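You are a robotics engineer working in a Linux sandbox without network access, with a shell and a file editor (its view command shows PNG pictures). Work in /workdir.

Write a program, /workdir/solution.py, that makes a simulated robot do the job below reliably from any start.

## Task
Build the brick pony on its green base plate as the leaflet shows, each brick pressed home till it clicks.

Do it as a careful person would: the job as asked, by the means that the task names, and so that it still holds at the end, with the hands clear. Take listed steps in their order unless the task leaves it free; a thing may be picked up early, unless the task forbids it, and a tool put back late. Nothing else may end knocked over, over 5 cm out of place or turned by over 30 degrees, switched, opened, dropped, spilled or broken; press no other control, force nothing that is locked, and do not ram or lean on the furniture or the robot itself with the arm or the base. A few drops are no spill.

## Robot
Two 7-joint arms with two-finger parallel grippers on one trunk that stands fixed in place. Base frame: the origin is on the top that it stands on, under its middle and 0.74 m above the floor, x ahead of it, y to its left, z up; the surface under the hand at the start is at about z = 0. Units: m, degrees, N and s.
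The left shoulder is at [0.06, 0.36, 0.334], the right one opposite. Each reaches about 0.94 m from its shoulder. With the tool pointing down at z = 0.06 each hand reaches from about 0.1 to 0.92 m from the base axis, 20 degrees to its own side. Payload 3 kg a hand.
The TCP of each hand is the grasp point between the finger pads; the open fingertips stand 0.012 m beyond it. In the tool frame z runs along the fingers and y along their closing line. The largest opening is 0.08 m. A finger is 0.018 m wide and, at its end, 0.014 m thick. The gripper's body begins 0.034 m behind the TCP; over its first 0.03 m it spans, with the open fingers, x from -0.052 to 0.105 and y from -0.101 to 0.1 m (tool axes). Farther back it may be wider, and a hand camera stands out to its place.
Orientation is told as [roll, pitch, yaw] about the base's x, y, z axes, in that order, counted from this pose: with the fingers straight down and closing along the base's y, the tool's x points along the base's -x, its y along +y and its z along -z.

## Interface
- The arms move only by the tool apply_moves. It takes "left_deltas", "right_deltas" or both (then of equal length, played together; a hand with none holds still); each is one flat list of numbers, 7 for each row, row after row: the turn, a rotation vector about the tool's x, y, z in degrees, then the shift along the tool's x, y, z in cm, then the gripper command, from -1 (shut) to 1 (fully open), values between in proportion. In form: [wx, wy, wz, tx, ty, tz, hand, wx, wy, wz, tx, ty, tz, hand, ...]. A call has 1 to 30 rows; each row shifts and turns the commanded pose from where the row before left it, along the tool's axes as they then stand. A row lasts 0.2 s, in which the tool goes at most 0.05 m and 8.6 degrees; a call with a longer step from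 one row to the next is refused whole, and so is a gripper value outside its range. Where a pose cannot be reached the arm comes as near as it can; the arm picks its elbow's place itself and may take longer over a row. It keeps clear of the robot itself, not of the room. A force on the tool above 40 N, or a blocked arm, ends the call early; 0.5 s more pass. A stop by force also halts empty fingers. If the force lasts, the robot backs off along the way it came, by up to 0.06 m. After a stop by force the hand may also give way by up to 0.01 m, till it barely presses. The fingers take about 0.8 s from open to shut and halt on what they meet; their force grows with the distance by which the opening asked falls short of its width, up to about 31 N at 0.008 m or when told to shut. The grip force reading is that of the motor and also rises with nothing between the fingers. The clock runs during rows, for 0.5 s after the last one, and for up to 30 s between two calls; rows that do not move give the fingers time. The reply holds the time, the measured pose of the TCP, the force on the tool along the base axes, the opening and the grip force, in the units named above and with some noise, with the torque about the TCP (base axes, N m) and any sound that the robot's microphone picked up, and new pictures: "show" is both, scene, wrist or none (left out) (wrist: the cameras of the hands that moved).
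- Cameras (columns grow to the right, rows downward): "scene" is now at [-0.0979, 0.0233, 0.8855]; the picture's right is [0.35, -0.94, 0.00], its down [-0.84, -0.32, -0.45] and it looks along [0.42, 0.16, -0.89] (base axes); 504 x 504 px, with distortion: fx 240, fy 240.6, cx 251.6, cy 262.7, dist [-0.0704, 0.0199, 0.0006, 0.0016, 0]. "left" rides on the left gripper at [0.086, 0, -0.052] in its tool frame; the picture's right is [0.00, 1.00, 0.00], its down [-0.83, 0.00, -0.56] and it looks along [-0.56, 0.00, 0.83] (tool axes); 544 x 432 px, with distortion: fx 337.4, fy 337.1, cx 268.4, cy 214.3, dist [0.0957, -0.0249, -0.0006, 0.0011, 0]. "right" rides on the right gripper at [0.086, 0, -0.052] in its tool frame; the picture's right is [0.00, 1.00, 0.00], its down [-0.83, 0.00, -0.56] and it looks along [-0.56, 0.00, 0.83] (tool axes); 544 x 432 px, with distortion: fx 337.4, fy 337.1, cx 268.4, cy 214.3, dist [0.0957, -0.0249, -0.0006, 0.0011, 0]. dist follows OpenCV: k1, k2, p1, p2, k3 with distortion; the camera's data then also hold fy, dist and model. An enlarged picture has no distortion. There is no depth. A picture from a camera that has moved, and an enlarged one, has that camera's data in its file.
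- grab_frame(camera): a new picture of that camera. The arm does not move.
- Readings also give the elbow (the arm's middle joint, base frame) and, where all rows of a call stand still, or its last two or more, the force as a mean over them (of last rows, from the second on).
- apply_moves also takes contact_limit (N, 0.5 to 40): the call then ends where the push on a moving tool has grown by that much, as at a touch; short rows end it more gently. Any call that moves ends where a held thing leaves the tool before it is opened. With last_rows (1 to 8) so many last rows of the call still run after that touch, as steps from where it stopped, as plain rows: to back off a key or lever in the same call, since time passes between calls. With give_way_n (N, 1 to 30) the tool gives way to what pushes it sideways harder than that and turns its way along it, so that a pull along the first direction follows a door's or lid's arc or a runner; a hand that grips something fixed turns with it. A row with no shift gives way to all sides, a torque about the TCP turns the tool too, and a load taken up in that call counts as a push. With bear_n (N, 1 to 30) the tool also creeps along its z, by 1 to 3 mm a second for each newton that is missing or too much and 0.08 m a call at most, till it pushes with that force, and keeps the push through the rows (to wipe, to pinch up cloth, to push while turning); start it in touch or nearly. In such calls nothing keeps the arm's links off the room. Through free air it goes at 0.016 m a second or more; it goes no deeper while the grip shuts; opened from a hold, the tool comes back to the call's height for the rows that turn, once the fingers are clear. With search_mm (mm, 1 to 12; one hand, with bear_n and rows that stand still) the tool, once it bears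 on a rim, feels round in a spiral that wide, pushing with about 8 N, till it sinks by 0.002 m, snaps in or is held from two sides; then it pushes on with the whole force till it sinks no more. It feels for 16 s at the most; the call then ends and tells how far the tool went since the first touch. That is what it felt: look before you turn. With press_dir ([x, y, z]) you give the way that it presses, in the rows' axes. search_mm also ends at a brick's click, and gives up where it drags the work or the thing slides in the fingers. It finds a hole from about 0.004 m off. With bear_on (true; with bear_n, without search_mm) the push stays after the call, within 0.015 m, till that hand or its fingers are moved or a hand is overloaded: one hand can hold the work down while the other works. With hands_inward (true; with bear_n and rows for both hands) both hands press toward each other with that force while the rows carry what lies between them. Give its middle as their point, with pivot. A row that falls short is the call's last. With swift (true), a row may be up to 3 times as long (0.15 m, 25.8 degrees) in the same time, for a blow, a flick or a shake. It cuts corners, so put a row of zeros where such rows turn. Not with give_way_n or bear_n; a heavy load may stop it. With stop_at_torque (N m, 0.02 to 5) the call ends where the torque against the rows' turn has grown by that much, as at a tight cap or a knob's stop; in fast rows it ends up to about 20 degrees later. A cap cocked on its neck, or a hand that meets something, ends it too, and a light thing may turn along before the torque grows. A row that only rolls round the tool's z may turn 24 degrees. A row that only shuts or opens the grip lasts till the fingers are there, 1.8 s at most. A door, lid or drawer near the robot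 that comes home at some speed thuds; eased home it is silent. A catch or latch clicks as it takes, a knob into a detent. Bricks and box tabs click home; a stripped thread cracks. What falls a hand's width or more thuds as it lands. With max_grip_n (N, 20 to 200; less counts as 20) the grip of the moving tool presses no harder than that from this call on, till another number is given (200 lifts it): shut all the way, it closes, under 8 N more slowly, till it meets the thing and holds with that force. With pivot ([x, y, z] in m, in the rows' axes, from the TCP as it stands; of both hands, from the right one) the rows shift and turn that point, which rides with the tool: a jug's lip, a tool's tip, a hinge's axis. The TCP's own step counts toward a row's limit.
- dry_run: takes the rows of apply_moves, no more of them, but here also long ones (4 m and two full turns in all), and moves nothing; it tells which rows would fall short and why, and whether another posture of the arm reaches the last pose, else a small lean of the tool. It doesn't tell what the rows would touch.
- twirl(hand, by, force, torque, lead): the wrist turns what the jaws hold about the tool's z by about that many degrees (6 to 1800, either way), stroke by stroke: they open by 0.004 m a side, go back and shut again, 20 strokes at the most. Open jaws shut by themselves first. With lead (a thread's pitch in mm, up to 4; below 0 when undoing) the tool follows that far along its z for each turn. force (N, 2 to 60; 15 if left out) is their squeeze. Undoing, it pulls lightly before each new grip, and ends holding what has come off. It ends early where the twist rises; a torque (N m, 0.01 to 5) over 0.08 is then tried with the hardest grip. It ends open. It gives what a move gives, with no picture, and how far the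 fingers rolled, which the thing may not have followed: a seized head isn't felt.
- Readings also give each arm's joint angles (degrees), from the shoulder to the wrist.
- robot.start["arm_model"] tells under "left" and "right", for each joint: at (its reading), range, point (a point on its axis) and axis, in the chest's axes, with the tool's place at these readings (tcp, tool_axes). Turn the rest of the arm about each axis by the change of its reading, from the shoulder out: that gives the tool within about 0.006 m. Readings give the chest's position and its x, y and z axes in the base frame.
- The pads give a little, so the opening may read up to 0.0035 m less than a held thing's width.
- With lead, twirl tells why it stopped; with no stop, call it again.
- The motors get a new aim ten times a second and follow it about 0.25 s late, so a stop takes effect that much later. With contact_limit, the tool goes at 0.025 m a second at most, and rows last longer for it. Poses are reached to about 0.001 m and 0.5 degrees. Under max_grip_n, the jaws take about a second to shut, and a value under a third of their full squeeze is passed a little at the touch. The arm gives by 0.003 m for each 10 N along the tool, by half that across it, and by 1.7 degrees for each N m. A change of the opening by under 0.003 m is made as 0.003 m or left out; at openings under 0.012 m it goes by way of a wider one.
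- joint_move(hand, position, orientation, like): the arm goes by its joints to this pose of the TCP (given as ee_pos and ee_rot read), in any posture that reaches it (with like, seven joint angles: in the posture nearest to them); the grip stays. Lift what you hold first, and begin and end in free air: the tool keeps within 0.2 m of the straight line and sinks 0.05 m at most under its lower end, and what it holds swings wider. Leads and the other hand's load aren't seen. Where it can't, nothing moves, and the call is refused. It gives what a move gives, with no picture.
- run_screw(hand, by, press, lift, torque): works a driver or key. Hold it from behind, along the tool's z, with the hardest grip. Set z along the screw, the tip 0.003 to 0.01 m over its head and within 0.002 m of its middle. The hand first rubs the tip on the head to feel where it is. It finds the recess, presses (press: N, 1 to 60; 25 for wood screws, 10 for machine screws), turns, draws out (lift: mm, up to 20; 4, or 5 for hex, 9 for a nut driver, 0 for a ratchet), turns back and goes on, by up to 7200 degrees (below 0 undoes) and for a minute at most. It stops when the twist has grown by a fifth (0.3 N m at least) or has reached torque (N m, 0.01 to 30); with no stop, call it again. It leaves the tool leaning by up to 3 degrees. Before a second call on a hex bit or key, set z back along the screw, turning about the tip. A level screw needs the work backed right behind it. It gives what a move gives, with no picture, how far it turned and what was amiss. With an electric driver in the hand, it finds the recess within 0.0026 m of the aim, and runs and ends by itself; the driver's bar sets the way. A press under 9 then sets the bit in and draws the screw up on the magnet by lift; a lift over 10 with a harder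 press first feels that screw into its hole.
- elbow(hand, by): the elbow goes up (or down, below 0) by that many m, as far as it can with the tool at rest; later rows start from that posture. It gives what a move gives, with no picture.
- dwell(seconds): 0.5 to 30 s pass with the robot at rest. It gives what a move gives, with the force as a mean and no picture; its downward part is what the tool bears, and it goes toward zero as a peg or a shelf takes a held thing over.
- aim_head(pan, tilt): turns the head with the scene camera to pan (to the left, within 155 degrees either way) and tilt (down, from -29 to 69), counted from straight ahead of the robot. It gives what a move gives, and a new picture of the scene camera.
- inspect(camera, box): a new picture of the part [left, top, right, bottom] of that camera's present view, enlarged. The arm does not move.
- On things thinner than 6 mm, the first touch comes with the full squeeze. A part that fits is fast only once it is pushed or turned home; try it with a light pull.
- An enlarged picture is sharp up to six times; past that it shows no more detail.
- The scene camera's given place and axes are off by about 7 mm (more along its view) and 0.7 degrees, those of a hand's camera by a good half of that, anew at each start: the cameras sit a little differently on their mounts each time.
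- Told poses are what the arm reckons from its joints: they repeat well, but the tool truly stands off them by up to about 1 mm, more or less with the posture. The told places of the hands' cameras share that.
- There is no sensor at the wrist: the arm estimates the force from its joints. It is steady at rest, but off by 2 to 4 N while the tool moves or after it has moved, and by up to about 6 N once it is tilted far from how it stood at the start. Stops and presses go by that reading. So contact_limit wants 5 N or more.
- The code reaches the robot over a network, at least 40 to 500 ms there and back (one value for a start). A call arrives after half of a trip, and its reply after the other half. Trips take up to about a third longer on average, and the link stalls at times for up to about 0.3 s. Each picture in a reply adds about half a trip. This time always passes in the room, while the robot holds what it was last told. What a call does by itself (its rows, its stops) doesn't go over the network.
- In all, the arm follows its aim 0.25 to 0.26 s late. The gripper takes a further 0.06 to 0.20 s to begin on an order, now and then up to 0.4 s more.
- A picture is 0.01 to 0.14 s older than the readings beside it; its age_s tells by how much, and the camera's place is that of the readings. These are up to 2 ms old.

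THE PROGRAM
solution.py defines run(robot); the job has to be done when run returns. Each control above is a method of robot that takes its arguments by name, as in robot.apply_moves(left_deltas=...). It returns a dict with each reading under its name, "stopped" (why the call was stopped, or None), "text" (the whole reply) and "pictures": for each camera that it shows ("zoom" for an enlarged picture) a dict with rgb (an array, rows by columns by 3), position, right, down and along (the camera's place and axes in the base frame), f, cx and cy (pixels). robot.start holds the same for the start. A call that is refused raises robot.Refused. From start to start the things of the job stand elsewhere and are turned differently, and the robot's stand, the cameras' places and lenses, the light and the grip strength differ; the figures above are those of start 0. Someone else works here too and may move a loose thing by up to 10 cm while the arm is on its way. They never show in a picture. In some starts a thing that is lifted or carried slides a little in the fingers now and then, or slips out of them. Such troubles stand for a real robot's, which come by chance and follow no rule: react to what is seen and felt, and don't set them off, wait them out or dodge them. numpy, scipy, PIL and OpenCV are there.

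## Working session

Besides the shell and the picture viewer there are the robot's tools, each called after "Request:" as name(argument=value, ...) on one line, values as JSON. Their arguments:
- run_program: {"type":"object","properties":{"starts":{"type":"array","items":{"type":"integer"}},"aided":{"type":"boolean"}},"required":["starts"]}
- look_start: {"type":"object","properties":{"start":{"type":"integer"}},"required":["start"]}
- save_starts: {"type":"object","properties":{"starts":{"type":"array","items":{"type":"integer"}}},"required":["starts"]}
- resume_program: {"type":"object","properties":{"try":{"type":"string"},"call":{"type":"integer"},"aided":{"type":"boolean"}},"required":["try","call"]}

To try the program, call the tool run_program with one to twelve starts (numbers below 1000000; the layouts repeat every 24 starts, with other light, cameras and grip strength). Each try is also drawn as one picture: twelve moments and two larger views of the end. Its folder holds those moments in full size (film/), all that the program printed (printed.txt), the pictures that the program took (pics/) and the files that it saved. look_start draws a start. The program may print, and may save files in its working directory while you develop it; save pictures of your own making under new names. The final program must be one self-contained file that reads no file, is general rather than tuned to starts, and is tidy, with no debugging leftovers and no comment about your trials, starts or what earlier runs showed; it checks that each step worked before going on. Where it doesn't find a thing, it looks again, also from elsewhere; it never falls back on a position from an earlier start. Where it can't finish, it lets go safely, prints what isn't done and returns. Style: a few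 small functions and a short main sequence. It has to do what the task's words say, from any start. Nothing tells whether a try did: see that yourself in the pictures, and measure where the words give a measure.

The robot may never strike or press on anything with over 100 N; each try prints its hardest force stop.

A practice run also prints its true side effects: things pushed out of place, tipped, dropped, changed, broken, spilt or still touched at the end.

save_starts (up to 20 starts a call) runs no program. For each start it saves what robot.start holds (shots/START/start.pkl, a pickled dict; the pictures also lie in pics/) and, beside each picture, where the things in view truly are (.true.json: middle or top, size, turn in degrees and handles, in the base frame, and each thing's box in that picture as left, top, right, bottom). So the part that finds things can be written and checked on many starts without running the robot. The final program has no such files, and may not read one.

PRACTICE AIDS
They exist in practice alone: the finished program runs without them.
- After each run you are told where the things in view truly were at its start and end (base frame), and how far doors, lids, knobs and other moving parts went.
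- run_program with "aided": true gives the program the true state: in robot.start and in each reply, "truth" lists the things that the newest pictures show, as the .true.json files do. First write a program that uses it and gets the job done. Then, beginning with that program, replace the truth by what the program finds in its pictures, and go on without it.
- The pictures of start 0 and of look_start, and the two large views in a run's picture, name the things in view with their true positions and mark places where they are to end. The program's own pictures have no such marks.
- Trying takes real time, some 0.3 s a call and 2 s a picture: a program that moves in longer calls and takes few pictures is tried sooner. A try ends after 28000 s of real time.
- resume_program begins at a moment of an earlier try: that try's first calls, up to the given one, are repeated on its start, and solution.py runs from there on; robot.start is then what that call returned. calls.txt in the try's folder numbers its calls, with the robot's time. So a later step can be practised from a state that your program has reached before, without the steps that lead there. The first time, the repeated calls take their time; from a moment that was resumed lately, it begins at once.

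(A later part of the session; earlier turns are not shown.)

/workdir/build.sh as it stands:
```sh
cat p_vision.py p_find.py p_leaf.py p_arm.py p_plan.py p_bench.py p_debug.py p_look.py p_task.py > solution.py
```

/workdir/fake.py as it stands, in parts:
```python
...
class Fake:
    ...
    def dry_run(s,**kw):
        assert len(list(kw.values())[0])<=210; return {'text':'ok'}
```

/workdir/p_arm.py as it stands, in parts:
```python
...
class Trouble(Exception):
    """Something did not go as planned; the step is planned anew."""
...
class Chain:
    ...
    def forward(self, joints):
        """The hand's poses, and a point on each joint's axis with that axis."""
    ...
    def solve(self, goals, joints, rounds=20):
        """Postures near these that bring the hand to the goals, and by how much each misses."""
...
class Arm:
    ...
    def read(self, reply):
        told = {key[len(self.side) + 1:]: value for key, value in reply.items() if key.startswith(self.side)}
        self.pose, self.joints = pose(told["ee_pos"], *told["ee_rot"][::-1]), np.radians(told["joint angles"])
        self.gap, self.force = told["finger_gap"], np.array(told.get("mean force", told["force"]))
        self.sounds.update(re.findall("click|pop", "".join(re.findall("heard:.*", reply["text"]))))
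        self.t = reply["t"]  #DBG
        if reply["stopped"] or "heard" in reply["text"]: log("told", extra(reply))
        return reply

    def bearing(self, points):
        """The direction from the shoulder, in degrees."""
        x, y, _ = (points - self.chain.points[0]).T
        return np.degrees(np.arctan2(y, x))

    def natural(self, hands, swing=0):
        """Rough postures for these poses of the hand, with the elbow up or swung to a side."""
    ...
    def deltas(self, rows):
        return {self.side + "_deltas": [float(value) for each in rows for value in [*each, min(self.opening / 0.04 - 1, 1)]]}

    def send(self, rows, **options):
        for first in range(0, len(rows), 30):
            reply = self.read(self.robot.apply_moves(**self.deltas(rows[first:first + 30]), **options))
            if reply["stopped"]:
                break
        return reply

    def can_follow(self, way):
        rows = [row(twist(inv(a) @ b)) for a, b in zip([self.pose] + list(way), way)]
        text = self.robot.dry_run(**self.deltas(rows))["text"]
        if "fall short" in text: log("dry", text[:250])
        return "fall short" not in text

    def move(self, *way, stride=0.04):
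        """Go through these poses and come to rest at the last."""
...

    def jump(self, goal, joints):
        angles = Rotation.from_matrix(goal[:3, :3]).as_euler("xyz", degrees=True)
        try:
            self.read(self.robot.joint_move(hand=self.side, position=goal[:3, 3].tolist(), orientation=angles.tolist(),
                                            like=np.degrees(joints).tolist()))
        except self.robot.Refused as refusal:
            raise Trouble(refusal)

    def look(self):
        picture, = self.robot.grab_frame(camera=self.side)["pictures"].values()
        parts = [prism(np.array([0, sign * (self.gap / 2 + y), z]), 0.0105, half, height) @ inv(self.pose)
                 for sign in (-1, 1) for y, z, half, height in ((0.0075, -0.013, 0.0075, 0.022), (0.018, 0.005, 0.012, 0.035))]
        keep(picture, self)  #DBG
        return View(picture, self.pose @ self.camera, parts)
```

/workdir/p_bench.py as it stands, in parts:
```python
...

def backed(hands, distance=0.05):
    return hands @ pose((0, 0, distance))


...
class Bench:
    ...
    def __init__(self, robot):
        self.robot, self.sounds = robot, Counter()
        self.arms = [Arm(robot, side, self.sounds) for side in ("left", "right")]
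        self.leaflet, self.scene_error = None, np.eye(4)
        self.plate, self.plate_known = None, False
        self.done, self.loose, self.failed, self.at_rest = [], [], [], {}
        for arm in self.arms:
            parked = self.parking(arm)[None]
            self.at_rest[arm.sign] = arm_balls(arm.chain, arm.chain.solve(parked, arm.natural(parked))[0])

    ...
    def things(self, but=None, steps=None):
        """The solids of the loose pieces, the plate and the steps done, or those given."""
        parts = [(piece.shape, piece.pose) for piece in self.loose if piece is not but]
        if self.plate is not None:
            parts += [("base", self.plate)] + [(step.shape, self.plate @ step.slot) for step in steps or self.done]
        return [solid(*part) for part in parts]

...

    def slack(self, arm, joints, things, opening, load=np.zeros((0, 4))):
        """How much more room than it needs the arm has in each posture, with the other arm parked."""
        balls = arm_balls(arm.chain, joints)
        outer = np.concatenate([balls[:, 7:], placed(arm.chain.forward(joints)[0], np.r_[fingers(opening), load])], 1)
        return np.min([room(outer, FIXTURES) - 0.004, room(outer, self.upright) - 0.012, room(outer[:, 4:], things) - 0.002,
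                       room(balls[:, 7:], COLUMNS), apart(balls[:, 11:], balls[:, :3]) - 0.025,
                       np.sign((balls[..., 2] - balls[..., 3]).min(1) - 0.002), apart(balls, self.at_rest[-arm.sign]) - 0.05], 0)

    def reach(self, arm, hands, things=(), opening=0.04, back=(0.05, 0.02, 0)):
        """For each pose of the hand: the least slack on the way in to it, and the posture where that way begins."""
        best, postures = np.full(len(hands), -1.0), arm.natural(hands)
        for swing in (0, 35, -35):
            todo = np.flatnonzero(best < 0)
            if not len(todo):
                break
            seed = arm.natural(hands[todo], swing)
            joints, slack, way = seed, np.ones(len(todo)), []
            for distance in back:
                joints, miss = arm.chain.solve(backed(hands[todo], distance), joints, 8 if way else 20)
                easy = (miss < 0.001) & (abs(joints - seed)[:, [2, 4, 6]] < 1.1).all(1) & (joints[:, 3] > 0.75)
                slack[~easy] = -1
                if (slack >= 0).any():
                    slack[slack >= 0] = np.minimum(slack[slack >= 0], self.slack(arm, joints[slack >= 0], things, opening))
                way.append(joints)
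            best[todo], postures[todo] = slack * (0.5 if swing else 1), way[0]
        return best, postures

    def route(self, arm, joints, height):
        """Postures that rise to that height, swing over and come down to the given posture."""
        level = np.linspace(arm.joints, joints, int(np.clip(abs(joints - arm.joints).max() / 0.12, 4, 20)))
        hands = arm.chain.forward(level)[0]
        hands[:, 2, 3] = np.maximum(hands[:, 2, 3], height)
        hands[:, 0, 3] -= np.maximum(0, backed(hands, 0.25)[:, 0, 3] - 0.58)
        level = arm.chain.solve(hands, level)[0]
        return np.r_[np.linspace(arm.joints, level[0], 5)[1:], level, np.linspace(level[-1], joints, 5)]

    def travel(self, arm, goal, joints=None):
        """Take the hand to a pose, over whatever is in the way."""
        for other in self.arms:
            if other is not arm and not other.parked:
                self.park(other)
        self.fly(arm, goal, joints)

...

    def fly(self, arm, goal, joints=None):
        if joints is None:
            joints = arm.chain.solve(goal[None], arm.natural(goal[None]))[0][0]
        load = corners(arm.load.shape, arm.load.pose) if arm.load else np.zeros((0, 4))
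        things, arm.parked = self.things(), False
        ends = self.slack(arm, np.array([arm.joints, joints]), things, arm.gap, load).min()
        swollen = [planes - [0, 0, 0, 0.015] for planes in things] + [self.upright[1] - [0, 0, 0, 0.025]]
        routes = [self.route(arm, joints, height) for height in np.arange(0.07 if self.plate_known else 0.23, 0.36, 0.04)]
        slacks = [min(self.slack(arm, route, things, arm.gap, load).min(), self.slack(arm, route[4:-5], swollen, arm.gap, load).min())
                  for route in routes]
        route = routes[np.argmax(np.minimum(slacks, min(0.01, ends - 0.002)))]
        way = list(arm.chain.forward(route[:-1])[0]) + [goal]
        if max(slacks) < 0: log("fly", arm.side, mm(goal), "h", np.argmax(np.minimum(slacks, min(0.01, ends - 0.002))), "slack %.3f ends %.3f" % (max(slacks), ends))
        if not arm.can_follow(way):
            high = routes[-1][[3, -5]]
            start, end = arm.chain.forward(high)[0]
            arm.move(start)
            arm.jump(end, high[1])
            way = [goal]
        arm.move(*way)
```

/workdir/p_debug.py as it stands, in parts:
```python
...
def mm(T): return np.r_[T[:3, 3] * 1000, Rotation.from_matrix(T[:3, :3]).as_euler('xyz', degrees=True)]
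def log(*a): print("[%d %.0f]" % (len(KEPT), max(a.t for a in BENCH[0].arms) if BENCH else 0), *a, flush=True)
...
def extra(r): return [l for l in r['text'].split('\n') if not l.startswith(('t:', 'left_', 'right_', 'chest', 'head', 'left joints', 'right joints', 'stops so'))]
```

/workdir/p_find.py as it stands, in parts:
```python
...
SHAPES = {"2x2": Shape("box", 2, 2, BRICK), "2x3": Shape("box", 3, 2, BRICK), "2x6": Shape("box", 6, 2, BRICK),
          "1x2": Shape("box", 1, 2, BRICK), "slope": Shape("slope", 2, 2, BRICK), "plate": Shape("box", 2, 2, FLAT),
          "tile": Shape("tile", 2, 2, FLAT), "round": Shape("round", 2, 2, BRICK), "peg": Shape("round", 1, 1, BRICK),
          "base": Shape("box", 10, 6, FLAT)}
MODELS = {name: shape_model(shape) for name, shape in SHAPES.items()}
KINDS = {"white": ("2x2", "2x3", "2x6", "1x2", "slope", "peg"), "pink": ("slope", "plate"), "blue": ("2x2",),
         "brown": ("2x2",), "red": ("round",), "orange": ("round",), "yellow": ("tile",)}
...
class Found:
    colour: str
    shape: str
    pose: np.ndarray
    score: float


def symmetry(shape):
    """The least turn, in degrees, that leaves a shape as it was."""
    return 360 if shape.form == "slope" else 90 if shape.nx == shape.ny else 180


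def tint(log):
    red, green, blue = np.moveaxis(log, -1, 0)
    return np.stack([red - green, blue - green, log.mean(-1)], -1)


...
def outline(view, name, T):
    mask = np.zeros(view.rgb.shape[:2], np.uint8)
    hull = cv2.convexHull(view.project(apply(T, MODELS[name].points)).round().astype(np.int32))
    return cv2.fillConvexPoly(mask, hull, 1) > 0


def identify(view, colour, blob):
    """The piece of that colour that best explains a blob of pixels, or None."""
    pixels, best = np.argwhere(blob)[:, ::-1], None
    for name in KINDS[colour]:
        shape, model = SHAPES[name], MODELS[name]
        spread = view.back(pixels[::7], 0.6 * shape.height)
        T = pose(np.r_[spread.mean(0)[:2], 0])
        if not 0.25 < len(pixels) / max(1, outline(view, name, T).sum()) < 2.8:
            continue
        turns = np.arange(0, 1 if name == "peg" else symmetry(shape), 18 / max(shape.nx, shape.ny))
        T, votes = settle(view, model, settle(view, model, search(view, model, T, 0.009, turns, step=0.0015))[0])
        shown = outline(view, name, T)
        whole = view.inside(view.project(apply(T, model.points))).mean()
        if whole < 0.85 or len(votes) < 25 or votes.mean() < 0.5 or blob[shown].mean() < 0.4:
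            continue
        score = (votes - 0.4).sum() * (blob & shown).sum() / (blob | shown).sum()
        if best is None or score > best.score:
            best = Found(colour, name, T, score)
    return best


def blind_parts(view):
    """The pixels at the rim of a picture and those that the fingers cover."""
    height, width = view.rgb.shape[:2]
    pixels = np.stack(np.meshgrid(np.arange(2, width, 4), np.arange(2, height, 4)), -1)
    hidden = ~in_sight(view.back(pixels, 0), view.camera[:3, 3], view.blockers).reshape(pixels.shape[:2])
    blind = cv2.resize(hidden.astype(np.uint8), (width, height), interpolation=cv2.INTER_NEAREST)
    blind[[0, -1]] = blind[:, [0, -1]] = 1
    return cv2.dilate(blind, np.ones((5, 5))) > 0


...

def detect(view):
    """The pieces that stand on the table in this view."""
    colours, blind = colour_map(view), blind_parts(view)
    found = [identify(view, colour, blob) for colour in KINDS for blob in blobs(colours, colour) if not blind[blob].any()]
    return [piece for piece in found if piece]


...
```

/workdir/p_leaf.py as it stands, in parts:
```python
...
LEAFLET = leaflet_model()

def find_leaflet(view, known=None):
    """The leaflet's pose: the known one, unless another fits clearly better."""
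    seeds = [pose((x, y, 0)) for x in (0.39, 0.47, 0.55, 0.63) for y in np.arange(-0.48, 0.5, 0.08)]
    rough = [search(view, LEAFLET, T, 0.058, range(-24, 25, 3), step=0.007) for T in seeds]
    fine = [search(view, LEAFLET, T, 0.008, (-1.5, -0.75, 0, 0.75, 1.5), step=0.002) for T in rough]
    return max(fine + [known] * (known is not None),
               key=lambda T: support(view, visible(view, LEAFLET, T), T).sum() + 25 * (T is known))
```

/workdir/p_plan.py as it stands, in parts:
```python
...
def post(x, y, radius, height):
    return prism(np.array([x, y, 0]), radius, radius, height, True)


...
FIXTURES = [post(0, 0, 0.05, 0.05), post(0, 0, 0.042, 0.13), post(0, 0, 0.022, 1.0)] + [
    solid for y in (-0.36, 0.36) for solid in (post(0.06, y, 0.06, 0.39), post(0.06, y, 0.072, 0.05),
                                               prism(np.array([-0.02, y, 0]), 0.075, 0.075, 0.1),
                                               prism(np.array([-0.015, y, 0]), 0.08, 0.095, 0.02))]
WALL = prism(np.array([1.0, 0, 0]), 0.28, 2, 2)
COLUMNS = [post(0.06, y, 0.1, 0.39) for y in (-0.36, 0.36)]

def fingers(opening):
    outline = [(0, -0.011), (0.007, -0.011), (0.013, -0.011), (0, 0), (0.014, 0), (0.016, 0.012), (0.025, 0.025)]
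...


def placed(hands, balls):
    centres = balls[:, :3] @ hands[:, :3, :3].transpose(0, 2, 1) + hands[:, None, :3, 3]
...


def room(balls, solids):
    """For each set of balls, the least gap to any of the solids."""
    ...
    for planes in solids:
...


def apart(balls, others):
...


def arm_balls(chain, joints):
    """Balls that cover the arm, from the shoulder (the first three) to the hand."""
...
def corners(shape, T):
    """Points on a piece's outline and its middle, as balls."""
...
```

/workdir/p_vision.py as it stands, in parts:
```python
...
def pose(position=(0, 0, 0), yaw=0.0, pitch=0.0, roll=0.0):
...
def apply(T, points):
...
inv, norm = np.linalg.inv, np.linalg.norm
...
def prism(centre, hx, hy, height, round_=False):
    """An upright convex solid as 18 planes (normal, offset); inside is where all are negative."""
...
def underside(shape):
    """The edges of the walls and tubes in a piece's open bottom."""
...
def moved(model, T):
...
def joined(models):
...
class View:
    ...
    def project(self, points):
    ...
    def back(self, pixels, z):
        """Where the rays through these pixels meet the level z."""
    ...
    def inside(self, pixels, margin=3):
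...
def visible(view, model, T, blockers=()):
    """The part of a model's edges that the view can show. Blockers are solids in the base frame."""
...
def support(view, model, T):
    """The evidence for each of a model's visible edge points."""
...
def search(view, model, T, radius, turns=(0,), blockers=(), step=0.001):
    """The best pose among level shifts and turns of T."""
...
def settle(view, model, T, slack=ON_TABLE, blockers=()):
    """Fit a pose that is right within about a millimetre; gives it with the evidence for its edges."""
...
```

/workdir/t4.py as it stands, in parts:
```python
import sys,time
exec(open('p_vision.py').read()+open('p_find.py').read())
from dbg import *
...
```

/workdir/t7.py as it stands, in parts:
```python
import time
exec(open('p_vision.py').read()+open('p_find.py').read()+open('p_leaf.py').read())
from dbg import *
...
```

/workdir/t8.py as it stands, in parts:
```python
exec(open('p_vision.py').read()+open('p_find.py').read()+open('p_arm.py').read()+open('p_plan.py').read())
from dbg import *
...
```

View /workdir/v/show.png

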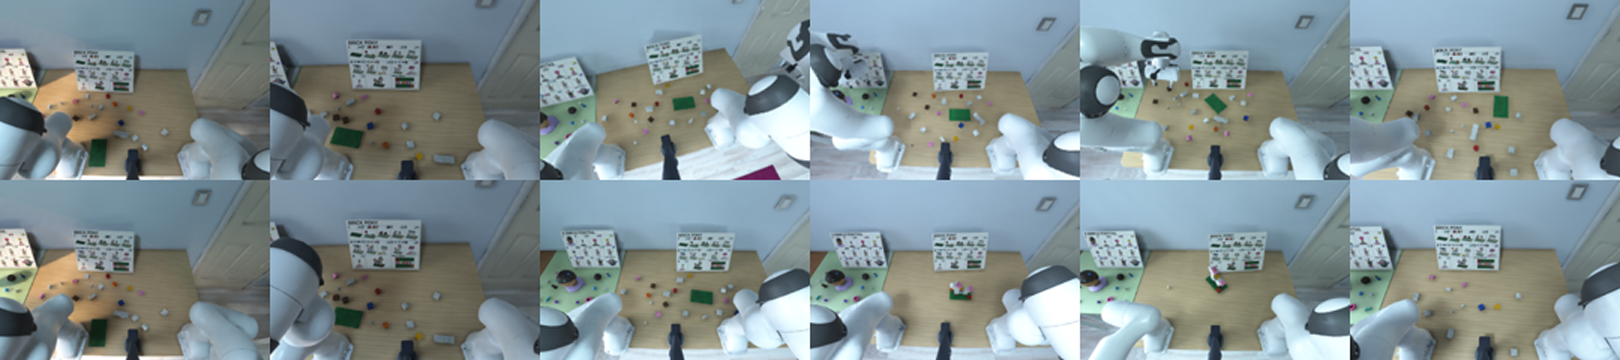

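```bash
cd /workdir && python - <<'E'
def edit(path, *pairs):
    s=open(path).read()
    for a,b in zip(pairs[::2],pairs[1::2]):
        assert s.count(a)==1,(path,s.count(a),a[:70])
        s=s.replace(a,b)
    open(path,'w').write(s)
open('ed.py','w').write('''def edit(path, *pairs):
    s=open(path).read()
    for a,b in zip(pairs[::2],pairs[1::2]):
        assert s.count(a)==1,(path,s.count(a),a[:70])
        s=s.replace(a,b)
    open(path,'w').write(s)
def between(path, start, end, new):
    s=open(path).read(); i=s.index(start); j=s.index(end,i) if end else len(s)
    open(path,'w').write(s[:i]+new+s[j:])
''')
from ed import *
between('p_leaf.py','def find_leaflet',None,'''def find_leaflet(view, known=None):
    """The leaflet's pose: the known one, unless it shows plainly somewhere else."""
    def shown(T):
        return support(view, visible(view, LEAFLET, T), T).mean()

    if known is not None and shown(known) > 0.5:
        return known
    seeds = [pose((x, y, 0)) for x in (0.39, 0.47, 0.55, 0.63) for y in np.arange(-0.48, 0.5, 0.08)]
    rough = [search(view, LEAFLET, T, 0.058, range(-24, 25, 3), step=0.007) for T in seeds]
    T = max((search(view, LEAFLET, T, 0.008, (-1.5, -0.75, 0, 0.75, 1.5), step=0.002) for T in rough), key=shown)
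    return T if known is None or shown(T) > 0.62 else known
''')
edit('p_leaf.py','''        return support(view, visible(view, LEAFLET, T), T).mean()''','''        return support(view, visible(view, LEAFLET, T), T).sum() / len(LEAFLET.points)''')

edit('p_find.py','''    pose: np.ndarray
    score: float

''','''    pose: np.ndarray
    score: float
    rest: int = 0

''','''def tint(log):''','''def rests(name):
    """The ways in which a piece can lie, the upright one first. Each has its turn and lift, its edges and the yaws to try."""
    shape, points = SHAPES[name], MODELS[name].points
    turns = [pose(pitch=pitch) for pitch in (0, 180, -90)] + [pose(roll=90)] * (symmetry(shape) > 90)
    turns += {"slope": [pose(roll=-90), pose(pitch=139.2)], "round": [turns[2] @ pose(yaw=spin) for spin in (30, 60)]}.get(name, [])
    for i, T in enumerate(turns):
        low, high = apply(T, points).min(0), apply(T, points).max(0)
        T = pose(-np.r_[(low + high)[:2] / 2, low[2]]) @ T if i else T
        period = 360 if i > 1 else 1 if name == "peg" else symmetry(shape)
        yield Rest(T, moved(joined([MODELS[name]] + [underside(shape)] * (i > 0)), T), np.arange(0, period, 18 / max(shape.nx, shape.ny)))


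Rest = namedtuple("Rest", "pose model yaws")
RESTS = {name: list(rests(name)) for name in SHAPES}


def tint(log):''')
between('p_find.py','def identify','def blind_parts','''def identify(view, colour, blob, upset):
    """The piece of that colour that best explains a blob of pixels, or None. Kinds that were upset may lie any way up."""
    pixels, best = np.argwhere(blob)[:, ::-1], None
    for name in KINDS[colour]:
        for i, (rest, model, yaws) in enumerate(RESTS[name][:None if (colour, name) in upset else 1]):
            T = pose(view.back(pixels[::7], 0.5 * model.points[:, 2].max()).mean(0) * [1, 1, 0])
            if not 0.25 < len(pixels) / max(1, outline(view, name, T @ rest).sum()) < 2.8:
                continue
            T, votes = settle(view, model, settle(view, model, search(view, model, T, 0.009, yaws, step=0.0015))[0])
            shown = outline(view, name, T @ rest)
            whole = view.inside(view.project(apply(T, model.points))).mean()
            if whole < 0.85 or len(votes) < 25 or votes.mean() < 0.5 or blob[shown].mean() < 0.4:
                continue
            score = (votes - 0.4).sum() * (blob & shown).sum() / (blob | shown).sum()
            if best is None or score > best.score:
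                best = Found(colour, name, T @ rest, score, i)
    return best


''')
edit('p_find.py','''def detect(view):
    """The pieces that stand on the table in this view."""''','''def detect(view, upset):
    """The pieces that lie on the table in this view."""''','identify(view, colour, blob) for','identify(view, colour, blob, upset) for')

edit('p_arm.py','''        self.sounds.update(re.findall("click|pop", "".join(re.findall("heard:.*", reply["text"]))))
        self.t = reply["t"]  #DBG
        if reply["stopped"] or "heard" in reply["text"]: log("told", extra(reply))
        return reply
''','''        self.t = reply["t"]  #DBG
        return self.listen(reply)

    def listen(self, reply):
        self.sounds.update(re.findall("click|pop", "".join(re.findall("heard:.*", reply["text"]))))
        if reply.get("stopped") or "heard" in reply["text"]: log("told", extra(reply))
        return reply
''','''            if reply["stopped"]:
                break
        return reply
''','''            if self.load and (self.gap < 0.008 or "left the tool" in str(reply["stopped"])):
                self.load = None
                raise Trouble("the piece has slipped out of the fingers")
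            if reply["stopped"]:
                break
        return reply
''','''        picture, = self.robot.grab_frame(camera=self.side)["pictures"].values()''','''        picture, = self.listen(self.robot.grab_frame(camera=self.side))["pictures"].values()''',
'''text = self.robot.dry_run(**self.deltas(rows))["text"]''','''text = self.listen(self.robot.dry_run(**self.deltas(rows)))["text"]''')
between('p_arm.py','    def jump(','    def look(','')

edit('p_plan.py','''COLUMNS = [post(0.06, y, 0.1, 0.39) for y in (-0.36, 0.36)]''','''TABLE = prism(np.array([0, 0, -1.0]), 2, 2, 1)
# The room that the robot's controller keeps free round its own columns.
COLUMNS = [post(0.06, y, 0.108, 0.39) for y in (-0.36, 0.36)] + [post(0, 0, 0.035, 1.0)]''')

edit('p_bench.py','''        self.done, self.loose, self.failed, self.at_rest = [], [], [], {}''','''        self.done, self.loose, self.upset, self.failed, self.at_rest = [], [], set(), [], {}
        self.dice = np.random.default_rng(0)''')
between('p_bench.py','    def slack(','    def reach(','''    def clearances(self, arm, joints, things, opening, load=np.zeros((0, 4))):
        """For each posture, with the other arm parked: the room to spare from the things around, and from the robot itself."""
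        balls = arm_balls(arm.chain, joints)
        outer = np.concatenate([balls[:, 7:], placed(arm.chain.forward(joints)[0], np.r_[fingers(opening), load])], 1)
        around = [room(outer, FIXTURES) - 0.004, room(outer, self.upright) - 0.012, room(outer[:, 4:], things) - 0.002,
                  np.sign(room(balls, [TABLE]) - 0.001)]
        itself = [room(balls[:, 7:], COLUMNS), apart(balls[:, 11:], balls[:, :3]) - 0.025, apart(balls, self.at_rest[-arm.sign]) - 0.062]
        return np.array([np.min(around, 0), np.min(itself, 0) / 2])

''')
edit('p_bench.py','''                if (slack >= 0).any():
                    slack[slack >= 0] = np.minimum(slack[slack >= 0], self.slack(arm, joints[slack >= 0], things, opening))''','''                alive = slack >= 0
                if alive.any():
                    slack[alive] = np.minimum(slack[alive], self.clearances(arm, joints[alive], things, opening).min(0))''')
between('p_bench.py','    def route(','    def travel(','''    def route(self, arm, joints, height, detour):
        """Postures that rise to that height, swing over and come down to the given one. The detour shifts the swing's ends and middle."""
        level = np.linspace(arm.joints, joints, int(np.clip(abs(joints - arm.joints).max() / 0.12, 5, 20)))
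        hands = arm.chain.forward(level)[0]
        hands[:, 2, 3] = np.maximum(hands[:, 2, 3], height)
        hands[:, 0, 3] -= np.maximum(0, backed(hands, 0.25)[:, 0, 3] - 0.58)
        hands[:, :3, 3] += np.transpose([np.interp(np.linspace(0, 2, len(hands)), (0, 1, 2), shifts) for shifts in detour.T])
        level = arm.chain.solve(hands, level)[0]
        return np.r_[np.linspace(arm.joints, level[0], 5)[:-1], level, np.linspace(level[-1], joints, 5)[1:]]

    def rate(self, arm, joints, height, detour, caution):
        """A route, rated by how much it lacks of the room that it should keep; near its ends it needs no more than they have."""
        route = self.route(arm, joints, height, detour)
        fine = np.insert(route, range(1, len(route)), (route[1:] + route[:-1]) / 2, 0)
        load = corners(arm.load.shape, arm.load.pose) if arm.load else np.zeros((0, 4))
        spare = self.clearances(arm, fine, self.things() + [TABLE], arm.gap, load)
        at = arm.chain.forward(fine)[0][:, :3, 3]
        wanted = np.minimum(*(spare[:, [end]] + [[0.2], [0.03]] * norm(at - at[end], axis=1) for end in (0, -1)))
        lack = np.minimum(wanted, [[0.025], [caution]]) - spare
        risk = (np.minimum(wanted, 0) - spare)[0].max()
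        return Route((np.maximum(lack - 0.002, 0) ** 2).sum() + max(risk - 0.002, 0), risk < 0.002, height, detour, route)

''')
between('p_bench.py','    def fly(',None,'''    def fly(self, arm, goal, joints=None):
        """Go by the lowest route that is clear, or else by a detour, found by trial and error."""
        if joints is None:
            joints = arm.chain.solve(goal[None], arm.natural(goal[None]))[0][0]
        for caution in (0.005, 0.015, 0.03):
            heights, route = iter(np.arange(0.07 if self.plate_known else 0.23, 0.36, 0.04)), None
            for _ in range(100):
                height = next(heights, None)
                trial = self.rate(arm, joints, height, np.zeros((3, 3)), caution) if height else self.rate(
                    arm, joints, route.height, route.detour + self.dice.normal(0, 0.04, (3, 3)), caution)
                route = trial if route is None or trial.lack < route.lack else route
                if route.lack < (1e-5 if height else 1e-4):
                    break
            if _ > 8: log("fly", arm.side, mm(goal), "trials", _, "lack %.4f" % route.lack ** 0.5, route.clear, "h %.2f" % route.height, route.detour.ravel())
            way = list(arm.chain.forward(route.postures[1:-1])[0]) + [goal]
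            if route.clear and arm.can_follow(way):
                arm.parked = False
                return arm.move(*way)
        raise Trouble(f"the {arm.side} arm finds no clear way")
''')
edit('p_bench.py','''def backed(''','''Route = namedtuple("Route", "lack clear height detour postures")


def backed(''')
E
sed -n 1,200p p_look.py | grep -n "detect\|slack" 
```

```text
11:    slack, joints = bench.reach(arm, np.array(hands), bench.things(), 0.08, (0,))
12:    return [(arm, hand, posture) for hand, posture, spare in zip(hands, joints, slack) if spare > margin]
65:        fits.append(track(in_hand, pads_model(arm.gap), guesses, 0.012, slack=np.repeat([1, 0.002], 3)))
98:    bench.loose = merged(bench.loose + detect(view))
```

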